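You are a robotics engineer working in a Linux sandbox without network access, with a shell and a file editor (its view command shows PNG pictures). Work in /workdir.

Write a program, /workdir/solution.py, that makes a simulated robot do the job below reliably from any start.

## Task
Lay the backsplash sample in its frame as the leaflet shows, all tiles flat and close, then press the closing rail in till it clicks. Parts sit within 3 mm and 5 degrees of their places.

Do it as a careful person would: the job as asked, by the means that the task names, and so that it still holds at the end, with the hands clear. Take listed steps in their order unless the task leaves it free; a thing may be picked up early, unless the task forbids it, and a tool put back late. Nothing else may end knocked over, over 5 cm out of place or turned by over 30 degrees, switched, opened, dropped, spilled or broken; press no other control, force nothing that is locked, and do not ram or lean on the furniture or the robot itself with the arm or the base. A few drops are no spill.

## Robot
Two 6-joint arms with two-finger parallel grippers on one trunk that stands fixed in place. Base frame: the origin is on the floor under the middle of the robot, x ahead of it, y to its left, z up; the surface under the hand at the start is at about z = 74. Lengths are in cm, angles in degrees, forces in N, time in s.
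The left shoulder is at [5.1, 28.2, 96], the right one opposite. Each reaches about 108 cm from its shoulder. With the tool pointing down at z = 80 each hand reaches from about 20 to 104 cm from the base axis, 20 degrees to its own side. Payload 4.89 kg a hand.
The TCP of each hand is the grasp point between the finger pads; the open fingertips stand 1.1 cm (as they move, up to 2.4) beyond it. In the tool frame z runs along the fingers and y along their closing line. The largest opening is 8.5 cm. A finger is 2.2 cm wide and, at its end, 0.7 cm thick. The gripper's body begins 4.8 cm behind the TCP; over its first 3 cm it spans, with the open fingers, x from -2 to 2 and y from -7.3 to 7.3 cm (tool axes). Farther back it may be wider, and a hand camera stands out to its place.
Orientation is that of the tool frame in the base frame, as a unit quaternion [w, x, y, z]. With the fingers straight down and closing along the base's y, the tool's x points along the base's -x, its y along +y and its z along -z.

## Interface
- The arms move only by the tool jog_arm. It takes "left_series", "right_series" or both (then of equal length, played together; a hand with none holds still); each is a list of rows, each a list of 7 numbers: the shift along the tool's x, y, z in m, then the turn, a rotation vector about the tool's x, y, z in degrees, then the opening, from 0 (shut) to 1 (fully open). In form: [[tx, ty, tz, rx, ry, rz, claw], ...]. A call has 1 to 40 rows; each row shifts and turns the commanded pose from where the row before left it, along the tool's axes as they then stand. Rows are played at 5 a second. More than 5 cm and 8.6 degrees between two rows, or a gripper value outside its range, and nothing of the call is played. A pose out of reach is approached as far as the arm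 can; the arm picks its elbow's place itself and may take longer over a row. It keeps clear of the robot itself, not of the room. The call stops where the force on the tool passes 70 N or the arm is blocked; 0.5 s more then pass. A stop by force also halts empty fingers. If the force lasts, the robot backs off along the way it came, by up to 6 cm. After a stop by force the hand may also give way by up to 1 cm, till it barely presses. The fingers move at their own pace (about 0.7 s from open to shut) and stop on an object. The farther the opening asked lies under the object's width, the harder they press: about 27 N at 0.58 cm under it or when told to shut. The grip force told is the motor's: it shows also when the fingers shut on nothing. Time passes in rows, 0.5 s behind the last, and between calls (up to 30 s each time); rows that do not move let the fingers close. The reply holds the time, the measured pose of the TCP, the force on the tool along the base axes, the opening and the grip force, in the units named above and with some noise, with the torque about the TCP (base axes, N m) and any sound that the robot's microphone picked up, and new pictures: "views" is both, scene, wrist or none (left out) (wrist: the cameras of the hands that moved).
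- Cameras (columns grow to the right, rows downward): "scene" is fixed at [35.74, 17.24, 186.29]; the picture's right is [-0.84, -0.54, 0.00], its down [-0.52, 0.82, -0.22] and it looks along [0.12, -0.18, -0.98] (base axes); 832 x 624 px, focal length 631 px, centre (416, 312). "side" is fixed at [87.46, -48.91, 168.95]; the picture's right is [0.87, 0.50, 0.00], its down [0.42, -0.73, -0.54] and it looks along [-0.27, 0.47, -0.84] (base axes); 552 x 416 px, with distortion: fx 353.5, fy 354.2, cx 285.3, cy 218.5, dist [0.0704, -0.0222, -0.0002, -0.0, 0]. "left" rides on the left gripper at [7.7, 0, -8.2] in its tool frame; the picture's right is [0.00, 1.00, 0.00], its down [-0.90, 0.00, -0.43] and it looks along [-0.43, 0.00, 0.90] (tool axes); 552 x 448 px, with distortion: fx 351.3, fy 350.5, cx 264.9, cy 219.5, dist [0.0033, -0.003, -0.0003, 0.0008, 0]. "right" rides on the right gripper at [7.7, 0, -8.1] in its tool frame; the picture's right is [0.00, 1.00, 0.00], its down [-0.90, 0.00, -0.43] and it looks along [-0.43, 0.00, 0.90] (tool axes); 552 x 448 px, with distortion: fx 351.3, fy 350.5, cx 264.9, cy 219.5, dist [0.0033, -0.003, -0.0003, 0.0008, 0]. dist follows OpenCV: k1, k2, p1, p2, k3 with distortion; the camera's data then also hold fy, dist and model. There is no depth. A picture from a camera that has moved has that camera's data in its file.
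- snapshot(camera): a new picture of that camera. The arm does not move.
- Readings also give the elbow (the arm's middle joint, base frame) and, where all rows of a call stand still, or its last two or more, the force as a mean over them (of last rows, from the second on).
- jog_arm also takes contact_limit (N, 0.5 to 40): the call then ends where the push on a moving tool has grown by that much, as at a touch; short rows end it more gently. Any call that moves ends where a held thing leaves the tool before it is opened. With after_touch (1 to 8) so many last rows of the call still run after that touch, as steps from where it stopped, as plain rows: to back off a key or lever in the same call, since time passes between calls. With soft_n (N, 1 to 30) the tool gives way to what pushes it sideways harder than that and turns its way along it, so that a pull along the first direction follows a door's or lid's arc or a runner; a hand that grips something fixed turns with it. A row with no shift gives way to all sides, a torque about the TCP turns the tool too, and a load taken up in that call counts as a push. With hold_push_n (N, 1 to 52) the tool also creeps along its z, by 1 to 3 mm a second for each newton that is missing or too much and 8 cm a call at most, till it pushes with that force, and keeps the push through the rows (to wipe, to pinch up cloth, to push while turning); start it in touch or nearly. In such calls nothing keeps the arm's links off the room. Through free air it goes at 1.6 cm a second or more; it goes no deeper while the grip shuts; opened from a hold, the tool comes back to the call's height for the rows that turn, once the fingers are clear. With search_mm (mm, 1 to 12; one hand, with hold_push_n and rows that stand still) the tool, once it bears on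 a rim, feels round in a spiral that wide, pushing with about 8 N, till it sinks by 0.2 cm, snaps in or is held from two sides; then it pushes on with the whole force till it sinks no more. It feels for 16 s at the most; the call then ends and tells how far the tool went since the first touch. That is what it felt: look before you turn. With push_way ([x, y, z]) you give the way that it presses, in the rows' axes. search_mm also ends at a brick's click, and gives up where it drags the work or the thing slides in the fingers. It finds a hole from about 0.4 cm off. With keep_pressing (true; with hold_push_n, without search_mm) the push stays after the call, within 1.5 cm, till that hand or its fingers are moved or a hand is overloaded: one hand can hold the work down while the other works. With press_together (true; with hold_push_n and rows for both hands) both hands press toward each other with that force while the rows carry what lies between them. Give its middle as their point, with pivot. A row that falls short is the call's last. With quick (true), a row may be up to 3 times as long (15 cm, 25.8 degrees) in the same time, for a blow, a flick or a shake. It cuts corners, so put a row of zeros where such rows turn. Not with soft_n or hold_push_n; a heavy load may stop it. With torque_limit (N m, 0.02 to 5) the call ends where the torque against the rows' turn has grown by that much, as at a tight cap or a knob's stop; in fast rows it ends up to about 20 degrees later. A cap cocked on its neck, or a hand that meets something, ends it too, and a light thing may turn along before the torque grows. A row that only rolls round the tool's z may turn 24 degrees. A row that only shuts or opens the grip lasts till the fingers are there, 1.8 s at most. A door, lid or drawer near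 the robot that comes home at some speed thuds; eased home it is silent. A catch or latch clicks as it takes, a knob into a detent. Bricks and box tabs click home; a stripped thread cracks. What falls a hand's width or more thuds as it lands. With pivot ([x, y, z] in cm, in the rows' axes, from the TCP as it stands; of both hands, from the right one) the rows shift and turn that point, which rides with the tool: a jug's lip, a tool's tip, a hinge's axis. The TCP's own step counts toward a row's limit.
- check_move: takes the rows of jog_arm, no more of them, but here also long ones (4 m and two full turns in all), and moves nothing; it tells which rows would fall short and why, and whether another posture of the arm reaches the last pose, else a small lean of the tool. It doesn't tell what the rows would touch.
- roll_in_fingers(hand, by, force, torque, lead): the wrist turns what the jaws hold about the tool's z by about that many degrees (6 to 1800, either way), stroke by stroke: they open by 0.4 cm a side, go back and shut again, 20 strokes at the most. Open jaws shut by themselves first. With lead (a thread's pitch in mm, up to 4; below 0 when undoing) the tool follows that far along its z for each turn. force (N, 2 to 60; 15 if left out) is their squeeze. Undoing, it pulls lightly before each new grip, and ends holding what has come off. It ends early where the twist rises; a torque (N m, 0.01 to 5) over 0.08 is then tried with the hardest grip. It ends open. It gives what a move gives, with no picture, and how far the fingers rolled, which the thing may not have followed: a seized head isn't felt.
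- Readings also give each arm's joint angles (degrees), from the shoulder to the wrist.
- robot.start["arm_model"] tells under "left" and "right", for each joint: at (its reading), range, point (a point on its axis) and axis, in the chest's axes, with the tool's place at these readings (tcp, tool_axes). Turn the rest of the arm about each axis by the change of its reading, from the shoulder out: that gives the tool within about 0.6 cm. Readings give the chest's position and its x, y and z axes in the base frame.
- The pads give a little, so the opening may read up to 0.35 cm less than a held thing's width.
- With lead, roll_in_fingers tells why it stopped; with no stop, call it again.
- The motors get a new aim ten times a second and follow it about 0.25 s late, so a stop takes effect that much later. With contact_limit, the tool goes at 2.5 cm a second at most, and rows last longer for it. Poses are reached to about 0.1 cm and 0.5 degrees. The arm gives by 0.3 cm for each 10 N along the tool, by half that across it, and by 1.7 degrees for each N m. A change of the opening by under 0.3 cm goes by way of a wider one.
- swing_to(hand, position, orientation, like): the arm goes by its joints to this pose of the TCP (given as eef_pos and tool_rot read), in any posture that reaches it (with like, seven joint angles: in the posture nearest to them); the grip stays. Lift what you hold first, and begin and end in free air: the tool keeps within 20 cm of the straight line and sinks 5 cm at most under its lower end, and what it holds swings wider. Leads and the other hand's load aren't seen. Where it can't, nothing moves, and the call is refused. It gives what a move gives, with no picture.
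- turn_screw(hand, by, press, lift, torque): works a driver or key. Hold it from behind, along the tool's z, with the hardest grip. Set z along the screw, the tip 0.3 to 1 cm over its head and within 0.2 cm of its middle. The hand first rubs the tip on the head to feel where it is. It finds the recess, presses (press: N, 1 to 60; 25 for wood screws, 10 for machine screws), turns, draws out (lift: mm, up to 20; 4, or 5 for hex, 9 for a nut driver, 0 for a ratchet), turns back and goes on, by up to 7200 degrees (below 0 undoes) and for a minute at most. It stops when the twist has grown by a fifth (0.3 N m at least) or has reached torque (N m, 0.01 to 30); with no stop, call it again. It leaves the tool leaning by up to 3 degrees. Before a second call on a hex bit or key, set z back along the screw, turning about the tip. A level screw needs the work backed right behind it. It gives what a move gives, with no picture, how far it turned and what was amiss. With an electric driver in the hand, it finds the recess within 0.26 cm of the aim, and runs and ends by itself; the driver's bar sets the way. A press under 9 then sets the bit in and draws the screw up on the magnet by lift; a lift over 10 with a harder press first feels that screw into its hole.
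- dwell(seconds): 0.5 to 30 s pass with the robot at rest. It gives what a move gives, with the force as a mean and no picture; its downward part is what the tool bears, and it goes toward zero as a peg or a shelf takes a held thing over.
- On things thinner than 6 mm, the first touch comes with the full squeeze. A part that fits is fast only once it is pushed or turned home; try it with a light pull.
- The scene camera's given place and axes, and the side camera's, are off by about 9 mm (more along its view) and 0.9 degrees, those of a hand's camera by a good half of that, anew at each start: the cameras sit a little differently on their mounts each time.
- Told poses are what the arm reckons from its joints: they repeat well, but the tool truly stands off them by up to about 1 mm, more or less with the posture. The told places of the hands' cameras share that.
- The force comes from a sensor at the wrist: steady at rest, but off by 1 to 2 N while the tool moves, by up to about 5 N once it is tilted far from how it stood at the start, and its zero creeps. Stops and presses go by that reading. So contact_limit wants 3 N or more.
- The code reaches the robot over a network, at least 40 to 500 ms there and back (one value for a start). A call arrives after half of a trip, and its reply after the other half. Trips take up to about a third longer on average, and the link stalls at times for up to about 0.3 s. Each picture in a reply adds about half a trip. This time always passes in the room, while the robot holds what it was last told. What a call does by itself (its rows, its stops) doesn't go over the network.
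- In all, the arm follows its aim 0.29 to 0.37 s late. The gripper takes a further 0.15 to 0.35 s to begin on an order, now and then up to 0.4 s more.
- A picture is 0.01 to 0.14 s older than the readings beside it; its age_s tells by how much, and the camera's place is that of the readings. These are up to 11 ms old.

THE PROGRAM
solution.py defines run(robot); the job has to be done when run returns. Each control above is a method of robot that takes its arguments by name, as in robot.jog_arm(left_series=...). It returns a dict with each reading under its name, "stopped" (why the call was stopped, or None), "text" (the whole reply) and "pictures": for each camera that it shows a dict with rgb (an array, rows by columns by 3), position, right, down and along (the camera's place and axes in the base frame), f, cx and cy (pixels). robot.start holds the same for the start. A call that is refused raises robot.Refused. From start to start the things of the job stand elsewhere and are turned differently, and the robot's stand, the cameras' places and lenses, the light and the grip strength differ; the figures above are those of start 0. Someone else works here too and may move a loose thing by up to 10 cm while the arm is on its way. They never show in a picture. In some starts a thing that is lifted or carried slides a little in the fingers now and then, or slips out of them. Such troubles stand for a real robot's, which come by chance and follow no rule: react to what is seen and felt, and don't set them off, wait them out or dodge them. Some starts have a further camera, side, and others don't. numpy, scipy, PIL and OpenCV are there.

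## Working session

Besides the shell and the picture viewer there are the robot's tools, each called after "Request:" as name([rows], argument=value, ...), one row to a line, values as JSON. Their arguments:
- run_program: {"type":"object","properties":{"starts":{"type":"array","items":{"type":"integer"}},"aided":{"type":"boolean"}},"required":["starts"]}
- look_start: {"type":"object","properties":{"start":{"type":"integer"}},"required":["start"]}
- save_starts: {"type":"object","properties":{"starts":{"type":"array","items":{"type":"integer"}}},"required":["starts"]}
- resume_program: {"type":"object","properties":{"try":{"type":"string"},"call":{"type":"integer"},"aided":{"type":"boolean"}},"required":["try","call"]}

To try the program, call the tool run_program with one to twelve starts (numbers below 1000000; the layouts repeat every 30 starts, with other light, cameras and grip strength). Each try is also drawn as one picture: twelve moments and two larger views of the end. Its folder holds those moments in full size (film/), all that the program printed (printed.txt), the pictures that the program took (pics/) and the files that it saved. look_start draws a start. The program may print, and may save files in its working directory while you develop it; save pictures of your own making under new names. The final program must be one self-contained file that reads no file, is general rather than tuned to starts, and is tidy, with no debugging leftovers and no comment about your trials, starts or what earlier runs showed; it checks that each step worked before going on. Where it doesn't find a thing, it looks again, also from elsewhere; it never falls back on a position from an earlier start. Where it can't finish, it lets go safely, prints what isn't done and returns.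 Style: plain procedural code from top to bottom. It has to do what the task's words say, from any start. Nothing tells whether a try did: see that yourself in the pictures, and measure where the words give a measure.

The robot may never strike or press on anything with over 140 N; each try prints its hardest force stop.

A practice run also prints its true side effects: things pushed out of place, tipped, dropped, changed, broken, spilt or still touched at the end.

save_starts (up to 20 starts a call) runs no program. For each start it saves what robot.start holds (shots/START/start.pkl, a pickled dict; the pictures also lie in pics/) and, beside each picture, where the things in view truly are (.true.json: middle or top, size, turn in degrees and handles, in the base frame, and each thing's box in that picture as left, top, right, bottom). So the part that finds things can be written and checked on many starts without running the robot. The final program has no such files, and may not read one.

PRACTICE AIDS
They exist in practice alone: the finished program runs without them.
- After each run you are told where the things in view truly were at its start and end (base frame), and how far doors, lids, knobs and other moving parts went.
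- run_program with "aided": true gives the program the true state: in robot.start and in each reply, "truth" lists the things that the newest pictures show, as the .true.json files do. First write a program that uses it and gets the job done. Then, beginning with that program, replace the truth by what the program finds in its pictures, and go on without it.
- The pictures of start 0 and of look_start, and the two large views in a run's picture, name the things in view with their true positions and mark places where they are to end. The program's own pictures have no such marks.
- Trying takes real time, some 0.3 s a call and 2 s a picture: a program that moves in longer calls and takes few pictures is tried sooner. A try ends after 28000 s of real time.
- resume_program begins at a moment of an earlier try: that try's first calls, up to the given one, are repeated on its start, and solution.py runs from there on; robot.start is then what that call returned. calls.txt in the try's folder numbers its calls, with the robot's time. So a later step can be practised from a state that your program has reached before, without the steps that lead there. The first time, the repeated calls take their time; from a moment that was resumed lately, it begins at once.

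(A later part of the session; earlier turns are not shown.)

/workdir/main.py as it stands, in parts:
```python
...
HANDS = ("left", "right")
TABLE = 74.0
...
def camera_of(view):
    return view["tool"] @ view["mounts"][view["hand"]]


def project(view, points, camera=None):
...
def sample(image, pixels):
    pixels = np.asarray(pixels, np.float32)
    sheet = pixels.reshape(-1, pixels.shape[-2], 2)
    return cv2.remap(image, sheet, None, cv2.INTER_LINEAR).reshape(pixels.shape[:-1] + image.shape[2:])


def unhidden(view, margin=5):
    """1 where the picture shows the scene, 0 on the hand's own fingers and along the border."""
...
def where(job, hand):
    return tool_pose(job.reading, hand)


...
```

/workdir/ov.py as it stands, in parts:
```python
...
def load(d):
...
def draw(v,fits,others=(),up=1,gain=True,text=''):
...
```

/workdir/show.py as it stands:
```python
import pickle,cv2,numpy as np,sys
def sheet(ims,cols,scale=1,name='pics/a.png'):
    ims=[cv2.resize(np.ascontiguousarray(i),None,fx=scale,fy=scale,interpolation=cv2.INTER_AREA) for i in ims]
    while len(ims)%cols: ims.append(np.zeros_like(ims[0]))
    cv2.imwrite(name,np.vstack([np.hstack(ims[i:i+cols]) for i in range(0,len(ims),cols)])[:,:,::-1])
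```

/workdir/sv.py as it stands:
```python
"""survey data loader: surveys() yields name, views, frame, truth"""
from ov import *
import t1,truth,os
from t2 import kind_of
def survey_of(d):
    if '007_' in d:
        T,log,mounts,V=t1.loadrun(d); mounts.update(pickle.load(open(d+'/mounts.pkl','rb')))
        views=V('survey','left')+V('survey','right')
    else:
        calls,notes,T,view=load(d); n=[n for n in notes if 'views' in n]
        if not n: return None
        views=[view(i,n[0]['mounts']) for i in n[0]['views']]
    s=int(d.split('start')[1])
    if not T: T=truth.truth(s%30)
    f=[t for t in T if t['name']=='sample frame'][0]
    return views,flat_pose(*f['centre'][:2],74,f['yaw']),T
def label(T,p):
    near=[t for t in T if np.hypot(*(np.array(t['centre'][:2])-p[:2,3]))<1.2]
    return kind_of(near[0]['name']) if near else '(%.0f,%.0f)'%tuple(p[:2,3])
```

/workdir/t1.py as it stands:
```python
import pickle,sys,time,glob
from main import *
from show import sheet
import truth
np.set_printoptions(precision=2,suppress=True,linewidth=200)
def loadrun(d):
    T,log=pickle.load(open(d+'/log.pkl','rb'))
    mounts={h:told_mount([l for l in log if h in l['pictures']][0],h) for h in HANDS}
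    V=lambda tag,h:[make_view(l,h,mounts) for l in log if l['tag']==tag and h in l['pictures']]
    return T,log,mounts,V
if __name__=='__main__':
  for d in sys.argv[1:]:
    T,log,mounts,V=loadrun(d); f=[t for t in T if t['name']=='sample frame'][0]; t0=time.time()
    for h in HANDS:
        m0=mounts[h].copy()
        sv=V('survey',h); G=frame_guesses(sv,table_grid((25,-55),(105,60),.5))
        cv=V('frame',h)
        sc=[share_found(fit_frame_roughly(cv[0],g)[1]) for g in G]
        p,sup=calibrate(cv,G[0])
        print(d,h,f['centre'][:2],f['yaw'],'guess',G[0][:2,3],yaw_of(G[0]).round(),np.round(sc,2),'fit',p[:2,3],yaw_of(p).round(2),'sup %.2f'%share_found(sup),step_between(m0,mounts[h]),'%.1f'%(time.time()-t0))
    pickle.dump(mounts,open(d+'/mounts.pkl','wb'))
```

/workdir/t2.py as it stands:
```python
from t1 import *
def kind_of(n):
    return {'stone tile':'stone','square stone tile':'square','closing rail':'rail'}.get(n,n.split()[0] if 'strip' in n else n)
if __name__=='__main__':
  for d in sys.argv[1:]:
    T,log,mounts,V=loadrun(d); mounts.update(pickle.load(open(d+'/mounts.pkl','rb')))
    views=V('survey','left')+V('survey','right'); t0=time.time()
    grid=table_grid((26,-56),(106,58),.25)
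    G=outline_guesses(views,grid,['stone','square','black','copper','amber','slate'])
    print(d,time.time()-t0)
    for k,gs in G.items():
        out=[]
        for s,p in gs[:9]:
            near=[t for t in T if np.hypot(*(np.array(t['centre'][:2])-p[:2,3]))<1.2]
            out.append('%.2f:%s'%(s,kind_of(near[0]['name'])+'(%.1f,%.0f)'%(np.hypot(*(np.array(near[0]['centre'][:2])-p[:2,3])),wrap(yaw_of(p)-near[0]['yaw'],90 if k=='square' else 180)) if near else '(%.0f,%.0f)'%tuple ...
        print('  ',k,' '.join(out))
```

Request:
run_program(starts=[2,5,8,12,13,17,19,26,27,37,41,54], aided=true)

```text
start 2: the program ran to its end; ended at 98 s after 46 calls; force stops 0; side effects: none; picture: runs/014_start2/film.png
truly, at the start (base frame, cm): sample frame middle [70.8, 6.1, 75.3], turned -88.0 degrees; stone tile middle [61.2, 25.0, 74.6], turned -89.0 degrees; stone tile middle [62.4, 39.8, 74.6], turned -96.0 degrees; black strip middle [52.4, -16.9, 74.6], turned -33.0 degrees; amber strip middle [61.3, -34.7, 74.6], turned -173.0 degrees; slate strip middle [45.7, 8.3, 74.6], turned 168.0 degrees; black strip middle [71.9, -16.3, 74.6], turned -110.0 degrees; copper strip middle [61.2, -21.1, 74.6], turned -87.0 degrees; pearl strip middle [43.6, -26.7, 74.6], turned -28.0 degrees; square stone tile middle [43.4, 37.4, 74.6], turned -91.0 degrees; stone tile middle [72.3, 26.7, 74.6], turned 14.0 degrees; square stone tile middle [76.4, -37.9, 74.6], turned -20.0 degrees; stone tile middle [53.0, 28.1, 74.6], turned -90.0 degrees; stone tile middle [87.9, 35.5, 74.6], turned 58.0 degrees; closing rail middle [82.6, -22.8, 75.9], turned -90.0 degrees; drilled stile middle [63.6, -42.5, 85.4], turned -90.0 degrees
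truly, at the end (base frame, cm): sample frame middle [70.8, 6.1, 75.3], turned -88.0 degrees; stone tile middle [61.2, 25.0, 74.6], turned -89.0 degrees; stone tile middle [62.4, 39.8, 74.6], turned -96.0 degrees; black strip middle [52.4, -16.9, 74.6], turned -33.0 degrees; amber strip middle [61.3, -34.7, 74.6], turned -173.0 degrees; slate strip middle [45.7, 8.3, 74.6], turned 168.0 degrees; black strip middle [71.9, -16.3, 74.6], turned -110.0 degrees; copper strip middle [61.2, -21.1, 74.6], turned -87.0 degrees; pearl strip middle [43.6, -26.7, 74.6], turned -28.0 degrees; square stone tile middle [43.4, 37.4, 74.6], turned -91.0 degrees; stone tile middle [72.3, 26.7, 74.6], turned 14.0 degrees; square stone tile middle [76.4, -37.9, 74.6], turned -20.0 degrees; stone tile middle [53.0, 28.1, 74.6], turned -90.0 degrees; stone tile middle [87.9, 35.5, 74.6], turned 58.0 degrees; closing rail middle [82.6, -22.8, 75.9], turned -90.0 degrees; leaflet middle [97.5, 5.2, 87.3], turned -90.0 degrees
True True [70.75  6.12] -88.39926711397563

start 5: the program ran to its end; ended at 93 s after 46 calls; force stops 0; side effects: none; picture: runs/014_start5/film.png
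truly, at the start (base frame, cm): sample frame middle [70.4, 8.2, 75.3], turned -80.0 degrees; stone tile middle [49.0, 30.7, 74.6], turned -120.0 degrees; stone tile middle [57.1, 52.3, 74.6], turned -72.0 degrees; black strip middle [48.7, 3.0, 74.6], turned 106.0 degrees; amber strip middle [56.4, -31.4, 74.6], turned -175.0 degrees; slate strip middle [73.1, -33.1, 74.6], turned 132.0 degrees; black strip middle [73.1, -18.8, 74.6], turned -121.0 degrees; copper strip middle [64.8, -15.1, 74.6], turned -81.0 degrees; pearl strip middle [45.6, -11.2, 74.6], turned -124.0 degrees; square stone tile middle [83.7, 46.7, 74.6], turned -80.0 degrees; stone tile middle [71.3, 30.5, 74.6], turned 0.0 degrees; square stone tile middle [55.4, -20.2, 74.6], turned 149.0 degrees; stone tile middle [70.9, 43.4, 74.6], turned -53.0 degrees; stone tile middle [86.6, 32.6, 74.6], turned 178.0 degrees; closing rail middle [82.0, -26.9, 75.9], turned -83.0 degrees; drilled stile middle [63.6, -42.5, 85.4], turned -90.0 degrees
truly, at the end (base frame, cm): sample frame middle [70.4, 8.2, 75.3], turned -80.0 degrees; stone tile middle [49.0, 30.7, 74.6], turned -120.0 degrees; stone tile middle [57.1, 52.3, 74.6], turned -72.0 degrees; black strip middle [48.7, 3.0, 74.6], turned 106.0 degrees; amber strip middle [56.4, -31.4, 74.6], turned -175.0 degrees; slate strip middle [73.1, -33.1, 74.6], turned 132.0 degrees; black strip middle [73.1, -18.8, 74.6], turned -121.0 degrees; copper strip middle [64.8, -15.1, 74.6], turned -81.0 degrees; pearl strip middle [45.6, -11.2, 74.6], turned -124.0 degrees; square stone tile middle [83.7, 46.7, 74.6], turned -80.0 degrees; stone tile middle [71.3, 30.5, 74.6], turned 0.0 degrees; square stone tile middle [55.4, -20.2, 74.6], turned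 149.0 degrees; stone tile middle [70.9, 43.4, 74.6], turned -53.0 degrees; stone tile middle [86.6, 32.6, 74.6], turned 178.0 degrees; closing rail middle [82.0, -26.9, 75.9], turned -83.0 degrees; leaflet middle [97.5, 5.2, 87.3], turned -90.0 degrees
True True [70.53  8.12] -79.93893594986692

start 8: the program ran to its end; ended at 95 s after 46 calls; force stops 0; side effects: none; picture: runs/014_start8/film.png
truly, at the start (base frame, cm): sample frame middle [67.1, 1.5, 75.3], turned -89.0 degrees; stone tile middle [46.4, 15.7, 74.6], turned -163.0 degrees; stone tile middle [45.9, 25.6, 74.6], turned -8.0 degrees; black strip middle [61.9, -16.8, 74.6], turned 31.0 degrees; amber strip middle [44.7, -24.6, 74.6], turned -73.0 degrees; slate strip middle [47.3, -9.1, 74.6], turned 25.0 degrees; black strip middle [42.4, -38.2, 74.6], turned 21.0 degrees; copper strip middle [41.5, 2.9, 74.6], turned -162.0 degrees; pearl strip middle [68.9, -33.4, 74.6], turned 2.0 degrees; square stone tile middle [80.7, 30.6, 74.6], turned 167.0 degrees; stone tile middle [60.8, 22.9, 74.6], turned -107.0 degrees; square stone tile middle [71.2, -42.5, 74.6], turned 5.0 degrees; stone tile middle [63.3, 37.6, 74.6], turned -70.0 degrees; stone tile middle [73.5, 21.9, 74.6], turned 10.0 degrees; closing rail middle [77.6, -27.8, 75.9], turned -90.0 degrees; drilled stile middle [58.6, -47.5, 85.4], turned -90.0 degrees
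truly, at the end (base frame, cm): sample frame middle [67.1, 1.5, 75.3], turned -89.0 degrees; stone tile middle [46.4, 15.7, 74.6], turned -163.0 degrees; stone tile middle [45.9, 25.6, 74.6], turned -8.0 degrees; black strip middle [61.9, -16.8, 74.6], turned 31.0 degrees; amber strip middle [44.7, -24.6, 74.6], turned -73.0 degrees; slate strip middle [47.3, -9.1, 74.6], turned 25.0 degrees; black strip middle [42.4, -38.2, 74.6], turned 21.0 degrees; copper strip middle [41.5, 2.9, 74.6], turned -162.0 degrees; pearl strip middle [68.9, -33.4, 74.6], turned 2.0 degrees; square stone tile middle [80.7, 30.6, 74.6], turned 167.0 degrees; stone tile middle [60.8, 22.9, 74.6], turned -107.0 degrees; square stone tile middle [71.2, -42.5, 74.6], turned 5.0 degrees; stone tile middle [63.3, 37.6, 74.6], turned -70.0 degrees; stone tile middle [73.5, 21.9, 74.6], turned 10.0 degrees; closing rail middle [77.6, -27.8, 75.9], turned -90.0 degrees; leaflet middle [91.8, -1.4, 87.3], turned -92.0 degrees
True True [67.03  1.55] -89.45909338201555

start 12: the program ran to its end; ended at 83 s after 46 calls; force stops 0; side effects: none; picture: runs/014_start12/film.png
truly, at the start (base frame, cm): sample frame middle [67.2, -4.4, 75.3], turned -87.0 degrees; stone tile middle [85.3, 37.0, 74.6], turned -166.0 degrees; stone tile middle [36.6, 20.5, 74.6], turned 128.0 degrees; black strip middle [58.8, -26.2, 74.6], turned -53.0 degrees; amber strip middle [56.1, -38.9, 74.6], turned -154.0 degrees; slate strip middle [44.7, -37.0, 74.6], turned -49.0 degrees; black strip middle [67.9, -31.4, 74.6], turned -105.0 degrees; copper strip middle [43.0, -18.3, 74.6], turned 83.0 degrees; pearl strip middle [48.6, -23.3, 74.6], turned 66.0 degrees; square stone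 tile middle [55.2, 26.9, 74.6], turned 53.0 degrees; stone tile middle [40.1, -4.2, 74.6], turned 130.0 degrees; square stone tile middle [83.4, -32.7, 74.6], turned -6.0 degrees; stone tile middle [59.9, 15.4, 74.6], turned 108.0 degrees; stone tile middle [70.2, 25.4, 74.6], turned -83.0 degrees; closing rail middle [76.6, -35.3, 75.9], turned -90.0 degrees; drilled stile middle [58.6, -52.5, 85.4], turned -90.0 degrees
truly, at the end (base frame, cm): sample frame middle [67.2, -4.4, 75.3], turned -87.0 degrees; stone tile middle [85.3, 37.0, 74.6], turned -166.0 degrees; stone tile middle [36.6, 20.5, 74.6], turned 128.0 degrees; black strip middle [58.8, -26.2, 74.6], turned -53.0 degrees; amber strip middle [56.1, -38.9, 74.6], turned -154.0 degrees; slate strip middle [44.7, -37.0, 74.6], turned -49.0 degrees; black strip middle [67.9, -31.4, 74.6], turned -105.0 degrees; copper strip middle [43.0, -18.3, 74.6], turned 83.0 degrees; pearl strip middle [48.6, -23.3, 74.6], turned 66.0 degrees; square stone tile middle [55.2, 26.9, 74.6], turned 53.0 degrees; stone tile middle [40.1, -4.2, 74.6], turned 130.0 degrees; square stone tile middle [83.4, -32.7, 74.6], turned -6.0 degrees; stone tile middle [59.9, 15.4, 74.6], turned 108.0 degrees; stone tile middle [70.2, 25.4, 74.6], turned -83.0 degrees; closing rail middle [76.6, -35.3, 75.9], turned -90.0 degrees; leaflet middle [92.5, -4.8, 87.3], turned -90.0 degrees
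The left hand was stopped on its way: stopped in row 4 (left hand): the arm was blocked (forearm on something outside); the commanded pose is now the measured one
True True [67.16 -4.46] -87.56786739022819

start 13: the program ran to its end; ended at 94 s after 46 calls; force stops 0; side effects: none; picture: runs/014_start13/film.png
truly, at the start (base frame, cm): sample frame middle [69.7, -3.9, 75.3], turned -87.0 degrees; stone tile middle [51.5, 22.8, 74.6], turned -148.0 degrees; stone tile middle [49.1, 35.7, 74.6], turned -120.0 degrees; black strip middle [56.1, -30.8, 74.6], turned -140.0 degrees; amber strip middle [67.2, -40.3, 74.6], turned -94.0 degrees; slate strip middle [44.1, -30.5, 74.6], turned 86.0 degrees; black strip middle [75.7, -26.8, 74.6], turned -103.0 degrees; copper strip middle [67.3, -27.4, 74.6], turned -60.0 degrees; pearl strip middle [37.3, -36.6, 74.6], turned 54.0 degrees; square stone tile middle [94.6, 19.5, 74.6], turned 125.0 degrees; stone tile middle [67.7, 19.0, 74.6], turned -59.0 degrees; square stone tile middle [72.5, -42.6, 74.6], turned 88.0 degrees; stone tile middle [46.8, 0.3, 74.6], turned -116.0 degrees; stone tile middle [78.4, 17.1, 74.6], turned -92.0 degrees; closing rail middle [82.8, -37.9, 75.9], turned -87.0 degrees; drilled stile middle [63.6, -52.5, 85.4], turned -90.0 degrees
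truly, at the end (base frame, cm): sample frame middle [69.7, -3.9, 75.3], turned -87.0 degrees; stone tile middle [51.5, 22.8, 74.6], turned -148.0 degrees; stone tile middle [49.1, 35.7, 74.6], turned -120.0 degrees; black strip middle [56.1, -30.8, 74.6], turned -140.0 degrees; amber strip middle [67.2, -40.3, 74.6], turned -94.0 degrees; slate strip middle [44.1, -30.5, 74.6], turned 86.0 degrees; black strip middle [75.7, -26.8, 74.6], turned -103.0 degrees; copper strip middle [67.3, -27.4, 74.6], turned -60.0 degrees; pearl strip middle [37.3, -36.6, 74.6], turned 54.0 degrees; square stone tile middle [94.6, 19.5, 74.6], turned 125.0 degrees; stone tile middle [67.7, 19.0, 74.6], turned -59.0 degrees; square stone tile middle [72.5, -42.6, 74.6], turned 88.0 degrees; stone tile middle [46.8, 0.3, 74.6], turned -116.0 degrees; stone tile middle [78.4, 17.1, 74.6], turned -92.0 degrees; closing rail middle [82.8, -37.9, 75.9], turned -87.0 degrees; leaflet middle [97.5, -7.6, 87.3], turned -88.0 degrees
The left hand was stopped on its way: fell short
The left hand was stopped on its way: fell short
True True [69.59 -3.93] -87.46836521682886

start 17: the program ran to its end; ended at 101 s after 46 calls; force stops 0; side effects: none; picture: runs/014_start17/film.png
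truly, at the start (base frame, cm): sample frame middle [76.8, 2.4, 75.3], turned -90.0 degrees; stone tile middle [53.6, -0.3, 74.6], turned -95.0 degrees; stone tile middle [66.9, 25.9, 74.6], turned -155.0 degrees; black strip middle [78.0, -19.7, 74.6], turned -136.0 degrees; amber strip middle [56.6, -11.3, 74.6], turned 87.0 degrees; slate strip middle [81.7, -40.2, 74.6], turned -117.0 degrees; black strip middle [73.3, -29.0, 74.6], turned 179.0 degrees; copper strip middle [43.9, -36.4, 74.6], turned -95.0 degrees; pearl strip middle [68.5, -21.7, 74.6], turned 73.0 degrees; square stone tile middle [81.4, 22.2, 74.6], turned 119.0 degrees; stone tile middle [48.7, 15.4, 74.6], turned 112.0 degrees; square stone tile middle [98.1, -34.6, 74.6], turned -19.0 degrees; stone tile middle [82.0, 44.3, 74.6], turned 20.0 degrees; stone tile middle [90.9, 32.1, 74.6], turned 14.0 degrees; closing rail middle [87.6, -27.8, 75.9], turned -90.0 degrees; drilled stile middle [68.6, -47.5, 85.4], turned -90.0 degrees
truly, at the end (base frame, cm): sample frame middle [76.8, 2.4, 75.3], turned -90.0 degrees; stone tile middle [53.6, -0.3, 74.6], turned -95.0 degrees; stone tile middle [66.9, 25.9, 74.6], turned -155.0 degrees; black strip middle [78.0, -19.7, 74.6], turned -136.0 degrees; amber strip middle [56.6, -11.3, 74.6], turned 87.0 degrees; slate strip middle [81.7, -40.2, 74.6], turned -117.0 degrees; black strip middle [73.3, -29.0, 74.6], turned 179.0 degrees; copper strip middle [43.9, -36.4, 74.6], turned -95.0 degrees; pearl strip middle [68.5, -21.7, 74.6], turned 73.0 degrees; square stone tile middle [81.4, 22.2, 74.6], turned 119.0 degrees; stone tile middle [48.7, 15.4, 74.6], turned 112.0 degrees; square stone tile middle [98.1, -34.6, 74.6], turned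 -19.0 degrees; stone tile middle [82.0, 44.3, 74.6], turned 20.0 degrees; stone tile middle [90.9, 32.1, 74.6], turned 14.0 degrees; closing rail middle [87.6, -27.8, 75.9], turned -90.0 degrees; leaflet middle [101.3, -1.1, 87.3], turned -90.0 degrees
True True [76.86  2.37] -89.80283358978794

start 19: the program ran to its end; ended at 99 s after 46 calls; force stops 0; side effects: none; picture: runs/014_start19/film.png
truly, at the start (base frame, cm): sample frame middle [63.6, -4.2, 75.3], turned -90.0 degrees; stone tile middle [37.4, 6.2, 74.6], turned 84.0 degrees; stone tile middle [51.8, 16.2, 74.6], turned 87.0 degrees; black strip middle [39.0, -18.7, 74.6], turned 51.0 degrees; amber strip middle [36.9, -38.9, 74.6], turned 52.0 degrees; slate strip middle [47.6, -32.1, 74.6], turned 57.0 degrees; black strip middle [67.6, -25.1, 74.6], turned 87.0 degrees; copper strip middle [55.6, -37.6, 74.6], turned -98.0 degrees; pearl strip middle [53.4, -20.7, 74.6], turned 147.0 degrees; square stone tile middle [55.8, 33.1, 74.6], turned -42.0 degrees; stone tile middle [59.8, 19.4, 74.6], turned -106.0 degrees; square stone tile middle [69.8, -37.6, 74.6], turned -167.0 degrees; stone tile middle [68.7, 34.0, 74.6], turned -27.0 degrees; stone tile middle [75.3, 18.6, 74.6], turned 90.0 degrees; closing rail middle [80.3, -36.3, 75.9], turned -91.0 degrees; drilled stile middle [58.6, -52.5, 85.4], turned -90.0 degrees
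truly, at the end (base frame, cm): sample frame middle [63.6, -4.2, 75.3], turned -90.0 degrees; stone tile middle [37.4, 6.2, 74.6], turned 84.0 degrees; stone tile middle [51.8, 16.2, 74.6], turned 87.0 degrees; black strip middle [39.0, -18.7, 74.6], turned 51.0 degrees; amber strip middle [36.9, -38.9, 74.6], turned 52.0 degrees; slate strip middle [47.6, -32.1, 74.6], turned 57.0 degrees; black strip middle [67.6, -25.1, 74.6], turned 87.0 degrees; copper strip middle [55.6, -37.6, 74.6], turned -98.0 degrees; pearl strip middle [53.4, -20.7, 74.6], turned 147.0 degrees; square stone tile middle [55.8, 33.1, 74.6], turned -42.0 degrees; stone tile middle [59.8, 19.4, 74.6], turned -106.0 degrees; square stone tile middle [69.8, -37.6, 74.6], turned -167.0 degrees; stone tile middle [68.7, 34.0, 74.6], turned -27.0 degrees; stone tile middle [75.3, 18.6, 74.6], turned 90.0 degrees; closing rail middle [80.3, -36.3, 75.9], turned -91.0 degrees; leaflet middle [92.7, 0.4, 87.3], turned -91.0 degrees
The left hand was stopped on its way: fell short
The left hand was stopped on its way: fell short
True False [63.64 -4.28] -90.44592432508944

start 26: the program ran to its end; ended at 87 s after 46 calls; force stops 0; side effects: none; picture: runs/014_start26/film.png
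truly, at the start (base frame, cm): sample frame middle [59.6, 0.2, 75.3], turned -90.0 degrees; stone tile middle [69.1, 32.3, 74.6], turned -88.0 degrees; stone tile middle [35.3, 14.7, 74.6], turned -132.0 degrees; black strip middle [52.9, -22.6, 74.6], turned -110.0 degrees; amber strip middle [38.6, -19.0, 74.6], turned -10.0 degrees; slate strip middle [37.2, -12.2, 74.6], turned 125.0 degrees; black strip middle [60.3, -20.2, 74.6], turned -88.0 degrees; copper strip middle [68.0, -21.9, 74.6], turned 86.0 degrees; pearl strip middle [40.7, -44.2, 74.6], turned 98.0 degrees; square stone tile middle [71.4, 17.5, 74.6], turned 91.0 degrees; stone tile middle [56.5, 21.0, 74.6], turned -162.0 degrees; square stone tile middle [64.0, -35.3, 74.6], turned -128.0 degrees; stone tile middle [78.5, 27.6, 74.6], turned 117.0 degrees; stone tile middle [40.6, 33.6, 74.6], turned 46.0 degrees; closing rail middle [74.1, -31.6, 75.9], turned -88.0 degrees; drilled stile middle [53.6, -47.5, 85.4], turned -90.0 degrees
truly, at the end (base frame, cm): sample frame middle [59.6, 0.2, 75.3], turned -90.0 degrees; stone tile middle [69.1, 32.3, 74.6], turned -88.0 degrees; stone tile middle [35.3, 14.7, 74.6], turned -132.0 degrees; black strip middle [52.9, -22.6, 74.6], turned -110.0 degrees; amber strip middle [38.6, -19.0, 74.6], turned -10.0 degrees; slate strip middle [37.2, -12.2, 74.6], turned 125.0 degrees; black strip middle [60.3, -20.2, 74.6], turned -88.0 degrees; copper strip middle [68.0, -21.9, 74.6], turned 86.0 degrees; pearl strip middle [40.7, -44.2, 74.6], turned 98.0 degrees; square stone tile middle [71.4, 17.5, 74.6], turned 91.0 degrees; stone tile middle [56.5, 21.0, 74.6], turned -162.0 degrees; square stone tile middle [64.0, -35.3, 74.6], turned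 -128.0 degrees; stone tile middle [78.5, 27.6, 74.6], turned 117.0 degrees; stone tile middle [40.6, 33.6, 74.6], turned 46.0 degrees; closing rail middle [74.1, -31.6, 75.9], turned -88.0 degrees; leaflet middle [87.3, -1.0, 87.3], turned -89.0 degrees
True True [59.56  0.12] -89.9305761270046

start 27: the program ran to its end; ended at 97 s after 46 calls; force stops 0; side effects: none; picture: runs/014_start27/film.png
truly, at the start (base frame, cm): sample frame middle [59.5, -3.0, 75.3], turned -91.0 degrees; stone tile middle [37.3, 5.4, 74.6], turned -59.0 degrees; stone tile middle [43.6, 33.9, 74.6], turned 51.0 degrees; black strip middle [48.4, -29.2, 74.6], turned -69.0 degrees; amber strip middle [53.3, -40.9, 74.6], turned -5.0 degrees; slate strip middle [42.1, -41.3, 74.6], turned 30.0 degrees; black strip middle [66.0, -28.2, 74.6], turned -85.0 degrees; copper strip middle [58.3, -30.4, 74.6], turned -82.0 degrees; pearl strip middle [65.7, -43.7, 74.6], turned 124.0 degrees; square stone tile middle [34.5, 15.3, 74.6], turned 84.0 degrees; stone tile middle [52.8, 18.6, 74.6], turned 53.0 degrees; square stone tile middle [38.5, -30.8, 74.6], turned 109.0 degrees; stone tile middle [60.3, 39.3, 74.6], turned 89.0 degrees; stone tile middle [74.1, 30.9, 74.6], turned -174.0 degrees; closing rail middle [72.6, -32.8, 75.9], turned -90.0 degrees; drilled stile middle [53.6, -52.5, 85.4], turned -90.0 degrees
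truly, at the end (base frame, cm): sample frame middle [59.5, -3.0, 75.3], turned -91.0 degrees; stone tile middle [37.3, 5.4, 74.6], turned -59.0 degrees; stone tile middle [43.6, 33.9, 74.6], turned 51.0 degrees; black strip middle [48.4, -29.2, 74.6], turned -69.0 degrees; amber strip middle [53.3, -40.9, 74.6], turned -5.0 degrees; slate strip middle [42.1, -41.3, 74.6], turned 30.0 degrees; black strip middle [66.0, -28.2, 74.6], turned -85.0 degrees; copper strip middle [58.3, -30.4, 74.6], turned -82.0 degrees; pearl strip middle [65.7, -43.7, 74.6], turned 124.0 degrees; square stone tile middle [34.5, 15.3, 74.6], turned 84.0 degrees; stone tile middle [52.8, 18.6, 74.6], turned 53.0 degrees; square stone tile middle [38.5, -30.8, 74.6], turned 109.0 degrees; stone tile middle [60.3, 39.3, 74.6], turned 89.0 degrees; stone tile middle [74.1, 30.9, 74.6], turned -174.0 degrees; closing rail middle [72.6, -32.8, 75.9], turned -90.0 degrees; leaflet middle [87.4, -6.6, 87.3], turned -92.0 degrees
The left hand was stopped on its way: fell short
The left hand was stopped on its way: fell short
True True [59.54 -2.9 ] -91.48540445052596

start 37: the program ran to its end; ended at 84 s after 46 calls; force stops 0; side effects: none; picture: runs/014_start37/film.png
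truly, at the start (base frame, cm): sample frame middle [66.4, -5.3, 75.3], turned -92.0 degrees; stone tile middle [41.0, 3.2, 74.6], turned -158.0 degrees; stone tile middle [52.9, 40.9, 74.6], turned -138.0 degrees; black strip middle [47.0, -10.3, 74.6], turned 65.0 degrees; amber strip middle [50.9, -30.2, 74.6], turned 2.0 degrees; slate strip middle [63.9, -34.1, 74.6], turned 88.0 degrees; black strip middle [70.7, -26.7, 74.6], turned -98.0 degrees; copper strip middle [39.7, -43.4, 74.6], turned 128.0 degrees; pearl strip middle [64.7, -43.6, 74.6], turned 63.0 degrees; square stone tile middle [58.1, 25.9, 74.6], turned 150.0 degrees; stone tile middle [70.8, 13.8, 74.6], turned -96.0 degrees; square stone tile middle [60.2, -25.4, 74.6], turned -116.0 degrees; stone tile middle [75.9, 40.4, 74.6], turned 111.0 degrees; stone tile middle [56.9, 14.0, 74.6], turned 1.0 degrees; closing rail middle [76.5, -33.8, 75.9], turned -89.0 degrees; drilled stile middle [58.6, -52.5, 85.4], turned -90.0 degrees
truly, at the end (base frame, cm): sample frame middle [66.4, -5.3, 75.3], turned -92.0 degrees; stone tile middle [41.0, 3.2, 74.6], turned -158.0 degrees; stone tile middle [52.9, 40.9, 74.6], turned -138.0 degrees; black strip middle [47.0, -10.3, 74.6], turned 65.0 degrees; amber strip middle [50.9, -30.2, 74.6], turned 2.0 degrees; slate strip middle [63.9, -34.1, 74.6], turned 88.0 degrees; black strip middle [70.7, -26.7, 74.6], turned -98.0 degrees; copper strip middle [39.7, -43.4, 74.6], turned 128.0 degrees; pearl strip middle [64.7, -43.6, 74.6], turned 63.0 degrees; square stone tile middle [58.1, 25.9, 74.6], turned 150.0 degrees; stone tile middle [70.8, 13.8, 74.6], turned -96.0 degrees; square stone tile middle [60.2, -25.4, 74.6], turned -116.0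 degrees; stone tile middle [75.9, 40.4, 74.6], turned 111.0 degrees; stone tile middle [56.9, 14.0, 74.6], turned 1.0 degrees; closing rail middle [76.5, -33.8, 75.9], turned -89.0 degrees; leaflet middle [92.4, -8.9, 87.3], turned -92.0 degrees
The left hand was stopped on its way: stopped in row 4 (left hand): the arm was blocked (forearm on something outside); the commanded pose is now the measured one
False True [66.39 -5.42] -91.91508640403461

start 41: the program ran to its end; ended at 89 s after 46 calls; force stops 0; side effects: none; picture: runs/014_start41/film.png
truly, at the start (base frame, cm): sample frame middle [60.0, 7.0, 75.3], turned -89.0 degrees; stone tile middle [38.0, 12.6, 74.6], turned 47.0 degrees; stone tile middle [56.9, 41.1, 74.6], turned -116.0 degrees; black strip middle [45.2, -15.3, 74.6], turned -28.0 degrees; amber strip middle [47.5, -33.0, 74.6], turned 92.0 degrees; slate strip middle [43.0, -22.8, 74.6], turned 9.0 degrees; black strip middle [60.8, -20.1, 74.6], turned -104.0 degrees; copper strip middle [55.1, -17.3, 74.6], turned -89.0 degrees; pearl strip middle [34.8, -36.5, 74.6], turned -140.0 degrees; square stone tile middle [66.8, 39.5, 74.6], turned 176.0 degrees; stone tile middle [48.2, 27.6, 74.6], turned 5.0 degrees; square stone tile middle [82.7, -31.9, 74.6], turned -167.0 degrees; stone tile middle [65.4, 27.8, 74.6], turned 110.0 degrees; stone tile middle [83.2, 35.1, 74.6], turned 139.0 degrees; closing rail middle [70.4, -24.3, 75.9], turned -106.0 degrees; rail holder middle [70.4, -24.3, 74.8], turned -106.0 degrees
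truly, at the end (base frame, cm): sample frame middle [60.0, 7.0, 75.3], turned -89.0 degrees; stone tile middle [38.0, 12.6, 74.6], turned 47.0 degrees; stone tile middle [56.9, 41.1, 74.6], turned -116.0 degrees; black strip middle [45.2, -15.3, 74.6], turned -28.0 degrees; amber strip middle [47.5, -33.0, 74.6], turned 92.0 degrees; slate strip middle [43.0, -22.8, 74.6], turned 9.0 degrees; black strip middle [60.8, -20.1, 74.6], turned -104.0 degrees; copper strip middle [55.1, -17.3, 74.6], turned -89.0 degrees; pearl strip middle [34.8, -36.5, 74.6], turned -140.0 degrees; square stone tile middle [66.8, 39.5, 74.6], turned 176.0 degrees; stone tile middle [48.2, 27.6, 74.6], turned 5.0 degrees; square stone tile middle [82.7, -31.9, 74.6], turned -167.0 degrees; stone tile middle [65.4, 27.8, 74.6], turned 110.0 degrees; stone tile middle [83.2, 35.1, 74.6], turned 139.0 degrees; closing rail middle [70.4, -24.3, 75.9], turned -106.0 degrees; leaflet middle [87.5, 5.2, 87.3], turned -90.0 degrees
True True [59.96  7.  ] -88.71295368501285

start 54: the program ran to its end; ended at 100 s after 46 calls; force stops 0; side effects: none; picture: runs/014_start54/film.png
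truly, at the start (base frame, cm): sample frame middle [43.8, 0.4, 75.3], turned -22.0 degrees; stone tile middle [39.7, 26.7, 74.6], turned -64.0 degrees; stone tile middle [51.9, 29.4, 74.6], turned 70.0 degrees; black strip middle [49.0, -26.6, 74.6], turned -9.0 degrees; amber strip middle [73.5, -5.9, 74.6], turned -25.0 degrees; slate strip middle [64.2, -36.3, 74.6], turned 49.0 degrees; black strip middle [42.5, -20.0, 74.6], turned 172.0 degrees; copper strip middle [41.9, -32.7, 74.6], turned -13.0 degrees; pearl strip middle [63.4, -16.2, 74.6], turned -65.0 degrees; square stone tile middle [62.9, 31.8, 74.6], turned 58.0 degrees; stone tile middle [64.2, 3.8, 74.6], turned 94.0 degrees; square stone tile middle [55.8, -37.8, 74.6], turned 164.0 degrees; stone tile middle [65.8, 41.8, 74.6], turned 156.0 degrees; stone tile middle [67.7, 15.1, 74.6], turned 176.0 degrees; closing rail middle [78.7, -28.6, 75.9], turned -93.0 degrees; rail holder middle [78.7, -28.6, 74.8], turned -93.0 degrees
truly, at the end (base frame, cm): sample frame middle [43.8, 0.4, 75.3], turned -22.0 degrees; stone tile middle [39.7, 26.7, 74.6], turned -64.0 degrees; stone tile middle [51.9, 29.4, 74.6], turned 70.0 degrees; black strip middle [49.0, -26.6, 74.6], turned -9.0 degrees; amber strip middle [73.5, -5.9, 74.6], turned -25.0 degrees; slate strip middle [64.2, -36.3, 74.6], turned 49.0 degrees; black strip middle [42.5, -20.0, 74.6], turned 172.0 degrees; copper strip middle [41.9, -32.7, 74.6], turned -13.0 degrees; pearl strip middle [63.4, -16.2, 74.6], turned -65.0 degrees; square stone tile middle [62.9, 31.8, 74.6], turned 58.0 degrees; stone tile middle [64.2, 3.8, 74.6], turned 94.0 degrees; square stone tile middle [55.8, -37.8, 74.6], turned 164.0 degrees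; stone tile middle [65.8, 41.8, 74.6], turned 156.0 degrees; stone tile middle [67.7, 15.1, 74.6], turned 176.0 degrees; closing rail middle [78.7, -28.6, 75.9], turned -93.0 degrees
The left hand was stopped on its way: stopped in row 4 (left hand): the arm was blocked (forearm on something outside); the commanded pose is now the measured one
True True [43.7   0.37] -21.485752101690146
```

```bash
cd /workdir && python3 - <<'E'
from ov import *
for d in sorted(glob.glob('runs/01[0-4]_*')):
    calls,notes,T,view=load(d)
    for i,c in enumerate(calls):
        if i==0: continue
        extra=[l for l in c['text'].split('\n') if re.search('leant|short|blocked|reach|itself|clear',l)]
        if extra:
            h=[k for k in c['kw'] if 'series' in k][0][:-7]; o=HANDS[h=='left']
            print(d[5:],i,h,calls[i-1][h+'_eef_pos'],'->',c[h+'_eef_pos'],'elbow',c[h+'_elbow'],c[h+'_joint angles'],extra)
E
```

```text
013_start10 254 right [67.13, -31.64, 83.26] -> [67.3, -31.51, 78.44] elbow [29.9, -42.39, 131.19] [-2.8, 34.1, 0.0, 102.7, 137.1, 90.0, 33.3] ['the right forearm leant on something, up to 16 N']
013_start10 255 right [67.3, -31.51, 78.44] -> [67.76, -31.44, 79.77] elbow [29.11, -42.4, 131.71] [-2.8, 33.0, 0.0, 102.4, 136.7, 89.8, 33.3] ['the right forearm leant on something, up to 81 N', 'stopped in row 5 (right hand): the arm was blocked (forearm on something outside); the commanded pose is now the measured one']
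013_start10 273 right [66.97, -31.78, 83.31] -> [67.12, -31.71, 78.4] elbow [29.8, -42.5, 131.2] [-2.9, 34.0, 0.0, 102.9, 136.9, 90.2, 33.7] ['the right forearm leant on something, up to 11 N']
013_start10 274 right [67.12, -31.71, 78.4] -> [67.56, -31.72, 79.71] elbow [29.09, -42.4, 131.7] [-2.8, 32.9, 0.0, 102.6, 136.6, 90.2, 33.9] ['the right forearm leant on something, up to 80 N', 'stopped in row 5 (right hand): the arm was blocked (forearm on something outside); the commanded pose is now the measured one']
013_start10 292 right [67.02, -31.79, 83.35] -> [67.15, -31.71, 78.39] elbow [29.8, -42.5, 131.21] [-2.9, 34.1, 0.0, 102.8, 136.7, 90.1, 33.4] ['the right forearm leant on something, up to 10 N']
013_start10 293 right [67.15, -31.71, 78.39] -> [67.57, -31.81, 79.67] elbow [29.1, -42.51, 131.69] [-2.9, 32.9, 0.0, 102.8, 136.8, 90.2, 33.5] ['the right forearm leant on something, up to 80 N', 'stopped in row 5 (right hand): the arm was blocked (forearm on something outside); the commanded pose is now the measured one']
013_start10 311 right [66.9, -31.72, 83.31] -> [67.06, -31.65, 78.41] elbow [29.71, -42.51, 131.29] [-2.8, 33.9, 0.0, 103.1, 137.1, 90.1, 33.8] ['the right forearm leant on something, up to 13 N']
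013_start10 312 right [67.06, -31.65, 78.41] -> [67.48, -31.73, 79.65] elbow [28.99, -42.5, 131.7] [-2.9, 32.8, 0.0, 102.9, 136.8, 90.1, 33.8] ['the right forearm leant on something, up to 81 N', 'stopped in row 5 (right hand): the arm was blocked (forearm on something outside); the commanded pose is now the measured one']
014_start12 28 left [61.93, 33.01, 124.04] -> [61.9, 44.18, 124.11] elbow [18.5, 44.61, 136.51] [-14.8, 17.5, 0.0, 52.8, 58.8, 93.0, -14.5] ['the left forearm leant on something, up to 27 N', 'stopped in row 4 (left hand): the arm was blocked (forearm on something outside); the commanded pose is now the measured one']
014_start12 29 left [61.9, 44.18, 124.11] -> [61.89, 44.17, 124.07] elbow [18.5, 44.61, 136.51] [-14.8, 17.5, 0.0, 52.9, 58.8, 93.0, -14.4] ['the left forearm leant on something, up to 8 N']
014_start13 28 left [62.03, 32.89, 124.06] -> [62.05, 44.31, 124.03] elbow [18.7, 44.69, 136.49] [-15.0, 17.7, 0.0, 52.6, 58.7, 93.1, -15.1] ['the left forearm leant on something, up to 53 N']
014_start13 29 left [62.05, 44.31, 124.03] -> [62.06, 44.34, 124.04] elbow [18.7, 44.69, 136.49] [-15.0, 17.8, 0.0, 52.6, 58.7, 93.2, -15.0] ['the left forearm leant on something, up to 57 N']
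014_start13 30 left [62.06, 44.34, 124.04] -> [65.33, -3.41, 100.05] elbow [27.7, 30.1, 130.5] [27.1, 35.6, 0.0, 63.6, 99.4, 90.2, 27.4] ['the left forearm leant on something, up to 54 N']
014_start19 28 left [61.93, 32.98, 124.04] -> [62.01, 44.36, 124.07] elbow [18.61, 44.7, 136.48] [-15.1, 17.6, 0.0, 52.7, 58.7, 93.2, -15.1] ['the left forearm leant on something, up to 49 N']
014_start19 29 left [62.01, 44.36, 124.07] -> [62.0, 44.4, 124.07] elbow [18.61, 44.7, 136.48] [-15.0, 17.6, 0.0, 52.7, 58.7, 93.3, -15.1] ['the left forearm leant on something, up to 51 N']
014_start19 30 left [62.0, 44.4, 124.07] -> [59.25, -2.95, 100.04] elbow [23.32, 31.6, 133.4] [29.1, 28.4, 0.0, 75.1, 103.7, 90.0, 29.3] ['the left forearm leant on something, up to 51 N']
014_start27 28 left [61.96, 33.0, 123.99] -> [62.03, 44.31, 124.04] elbow [18.59, 44.69, 136.5] [-15.1, 17.7, 0.0, 52.7, 58.8, 93.2, -15.2] ['the left forearm leant on something, up to 59 N']
014_start27 29 left [62.03, 44.31, 124.04] -> [62.05, 44.35, 124.06] elbow [18.59, 44.69, 136.5] [-15.0, 17.6, 0.0, 52.8, 58.8, 93.3, -15.1] ['the left forearm leant on something, up to 57 N']
014_start27 30 left [62.05, 44.35, 124.06] -> [56.31, -2.97, 100.03] elbow [21.5, 32.09, 134.32] [30.3, 25.6, 0.0, 79.3, 104.5, 89.9, 30.5] ['the left forearm leant on something, up to 48 N']
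014_start37 28 left [61.99, 33.01, 124.04] -> [62.03, 43.98, 124.1] elbow [18.71, 44.61, 136.48] [-14.7, 17.7, 0.0, 52.4, 58.5, 92.8, -14.6] ['the left forearm leant on something, up to 32 N', 'stopped in row 4 (left hand): the arm was blocked (forearm on something outside); the commanded pose is now the measured one']
014_start37 29 left [62.03, 43.98, 124.1] -> [62.03, 43.99, 124.09] elbow [18.71, 44.61, 136.48] [-14.7, 17.7, 0.0, 52.5, 58.5, 92.8, -14.6] ['the left forearm leant on something, up to 13 N']
014_start37 30 left [62.03, 43.99, 124.09] -> [61.78, -5.45, 100.02] elbow [26.11, 29.69, 131.39] [29.8, 33.6, 0.0, 66.9, 100.3, 89.9, 29.9] ['the left forearm leant on something, up to 12 N']
014_start54 28 left [62.01, 33.0, 124.02] -> [61.97, 44.05, 124.09] elbow [18.5, 44.61, 136.5] [-14.8, 17.5, 0.0, 52.9, 58.9, 92.7, -14.7] ['the left forearm leant on something, up to 25 N', 'stopped in row 4 (left hand): the arm was blocked (forearm on something outside); the commanded pose is now the measured one']
014_start54 29 left [61.97, 44.05, 124.09] -> [61.97, 44.06, 124.09] elbow [18.5, 44.61, 136.5] [-14.8, 17.4, 0.0, 52.9, 58.9, 92.7, -14.7] ['the left forearm leant on something, up to 11 N']
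014_start54 30 left [61.97, 44.06, 124.09] -> [39.92, 0.46, 100.03] elbow [9.91, 38.19, 138.21] [36.3, 7.3, 0.0, 103.4, 110.4, 90.1, 36.4] ['the left forearm leant on something, up to 12 N']
```

View /workdir/runs/014_start12/film.png

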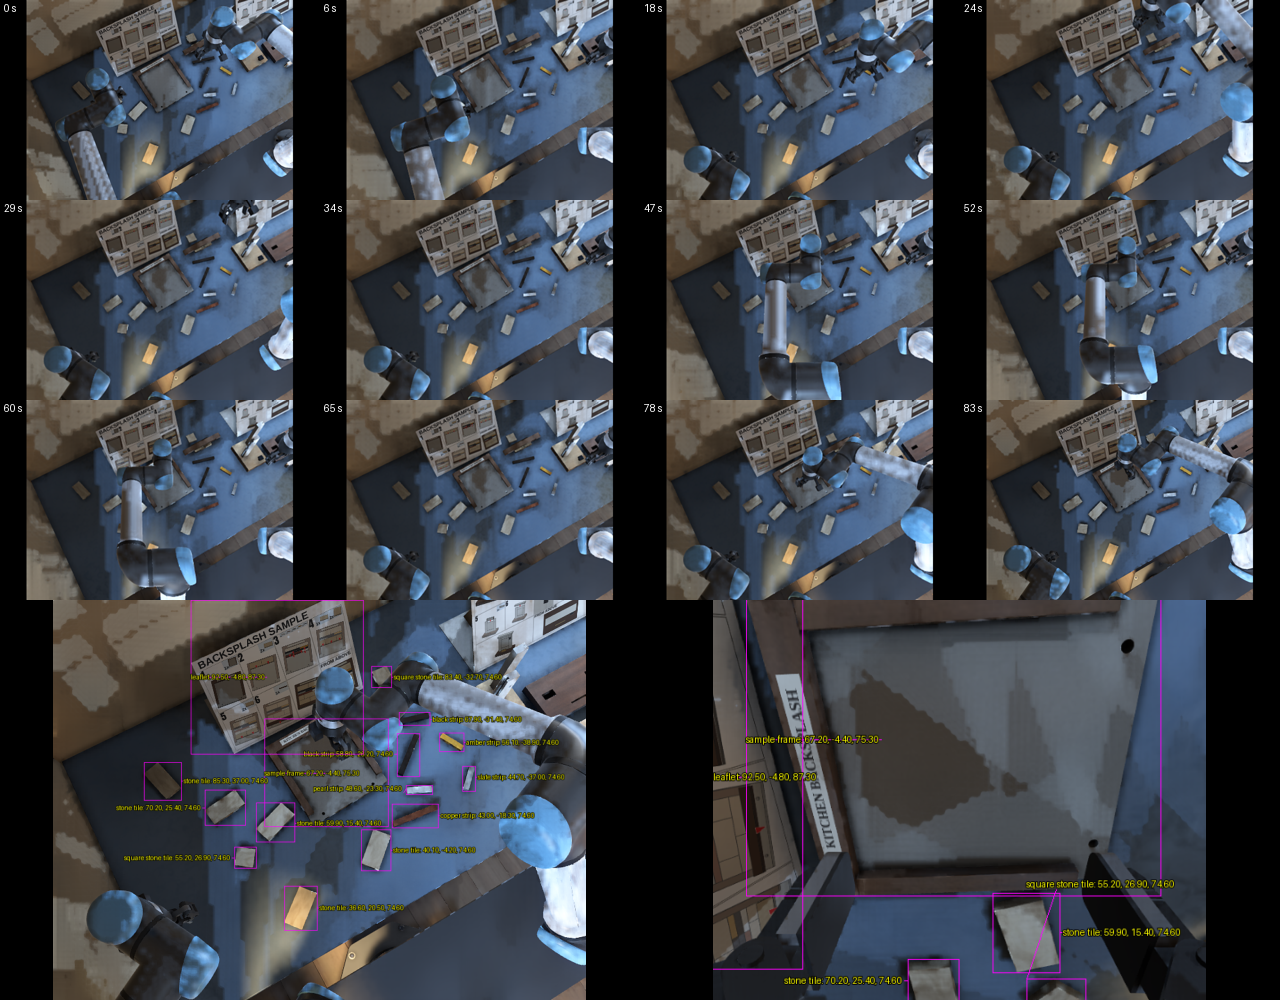

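```bash
cd /workdir && cat > t9.py <<'E'
from sv import *
import time
def data(d):
    calls,notes,T,view=load(d); m=notes[-1]['mounts']
    svy=[view(i,m) for i in notes[0]['svy']]; high=[view(i,m) for i in notes[1]['high']]
    return svy,high,notes[-1]['frame'],T
def raised_points(view, partners):
    """Points above the table that match between a picture and others taken a little to the side."""
    camera = camera_of(view)
    rows, columns = np.mgrid[:view["log"].shape[0]:2, :view["log"].shape[1]:2]
    rays = np.stack([(columns - view["centre"][0]) / view["focal"][0], (rows - view["centre"][1]) / view["focal"][1],
                     np.ones(rows.shape)], -1) @ camera[:3, :3].T
    rays /= -rays[..., 2:]
    heights = np.arange(TABLE - 1, TABLE + 34, 0.7)
    details = [(other, other["log"] - cv2.GaussianBlur(other["log"], (0, 0), 6), unhidden(other)) for other in [view] + partners]
    costs = []
    for z in heights:
        points = camera[:3, 3] + rays * (camera[2, 3] - z)
        seen = []
        for other, detail, mask in details:
            pixels = project(other, points)
            seen.append((sample(detail, pixels), sample(mask, pixels)))
        cost = sum(np.where(mask * seen[0][1] > 0.99, np.minimum(np.abs(detail - seen[0][0]).mean(-1), 0.12), 0.06)
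                   for detail, mask in seen[1:])
        costs.append(cv2.blur(cost.astype('f'), (7, 7)) / len(partners))
    costs = np.array(costs)
    best = heights[costs.argmin(0)]
    rival = np.where(np.abs(heights[:, None, None] - best) > 3, costs, 9).min(0)
    sure = costs.min(0) < 0.75 * rival - 0.002
    return camera[:3, 3] + rays * (camera[2, 3] - best)[..., None], sure, best
if __name__=='__main__':
    ims=[]
    for d in sys.argv[1:]:
        svy,high,F,T=data(d); t0=time.time()
        for k in (0,):
            P,sure,best=raised_points(high[k],[h for j,h in enumerate(high[:3]) if j!=k])
            c=cv2.applyColorMap(np.uint8(np.clip((best-73)*7.3,0,255)),cv2.COLORMAP_TURBO)[:,:,::-1]
            ims+=[draw(high[k],[]),cv2.resize(c,None,fx=2,fy=2,interpolation=0),cv2.resize(c*sure[...,None],None,fx=2,fy=2,interpolation=0)]
        print(time.time()-t0)
    sheet(ims,3,0.9)
E
python3 t9.py 014_start2 014_start12 014_start41
```

```text
0.7448410987854004
0.6850690841674805
0.6642978191375732
```

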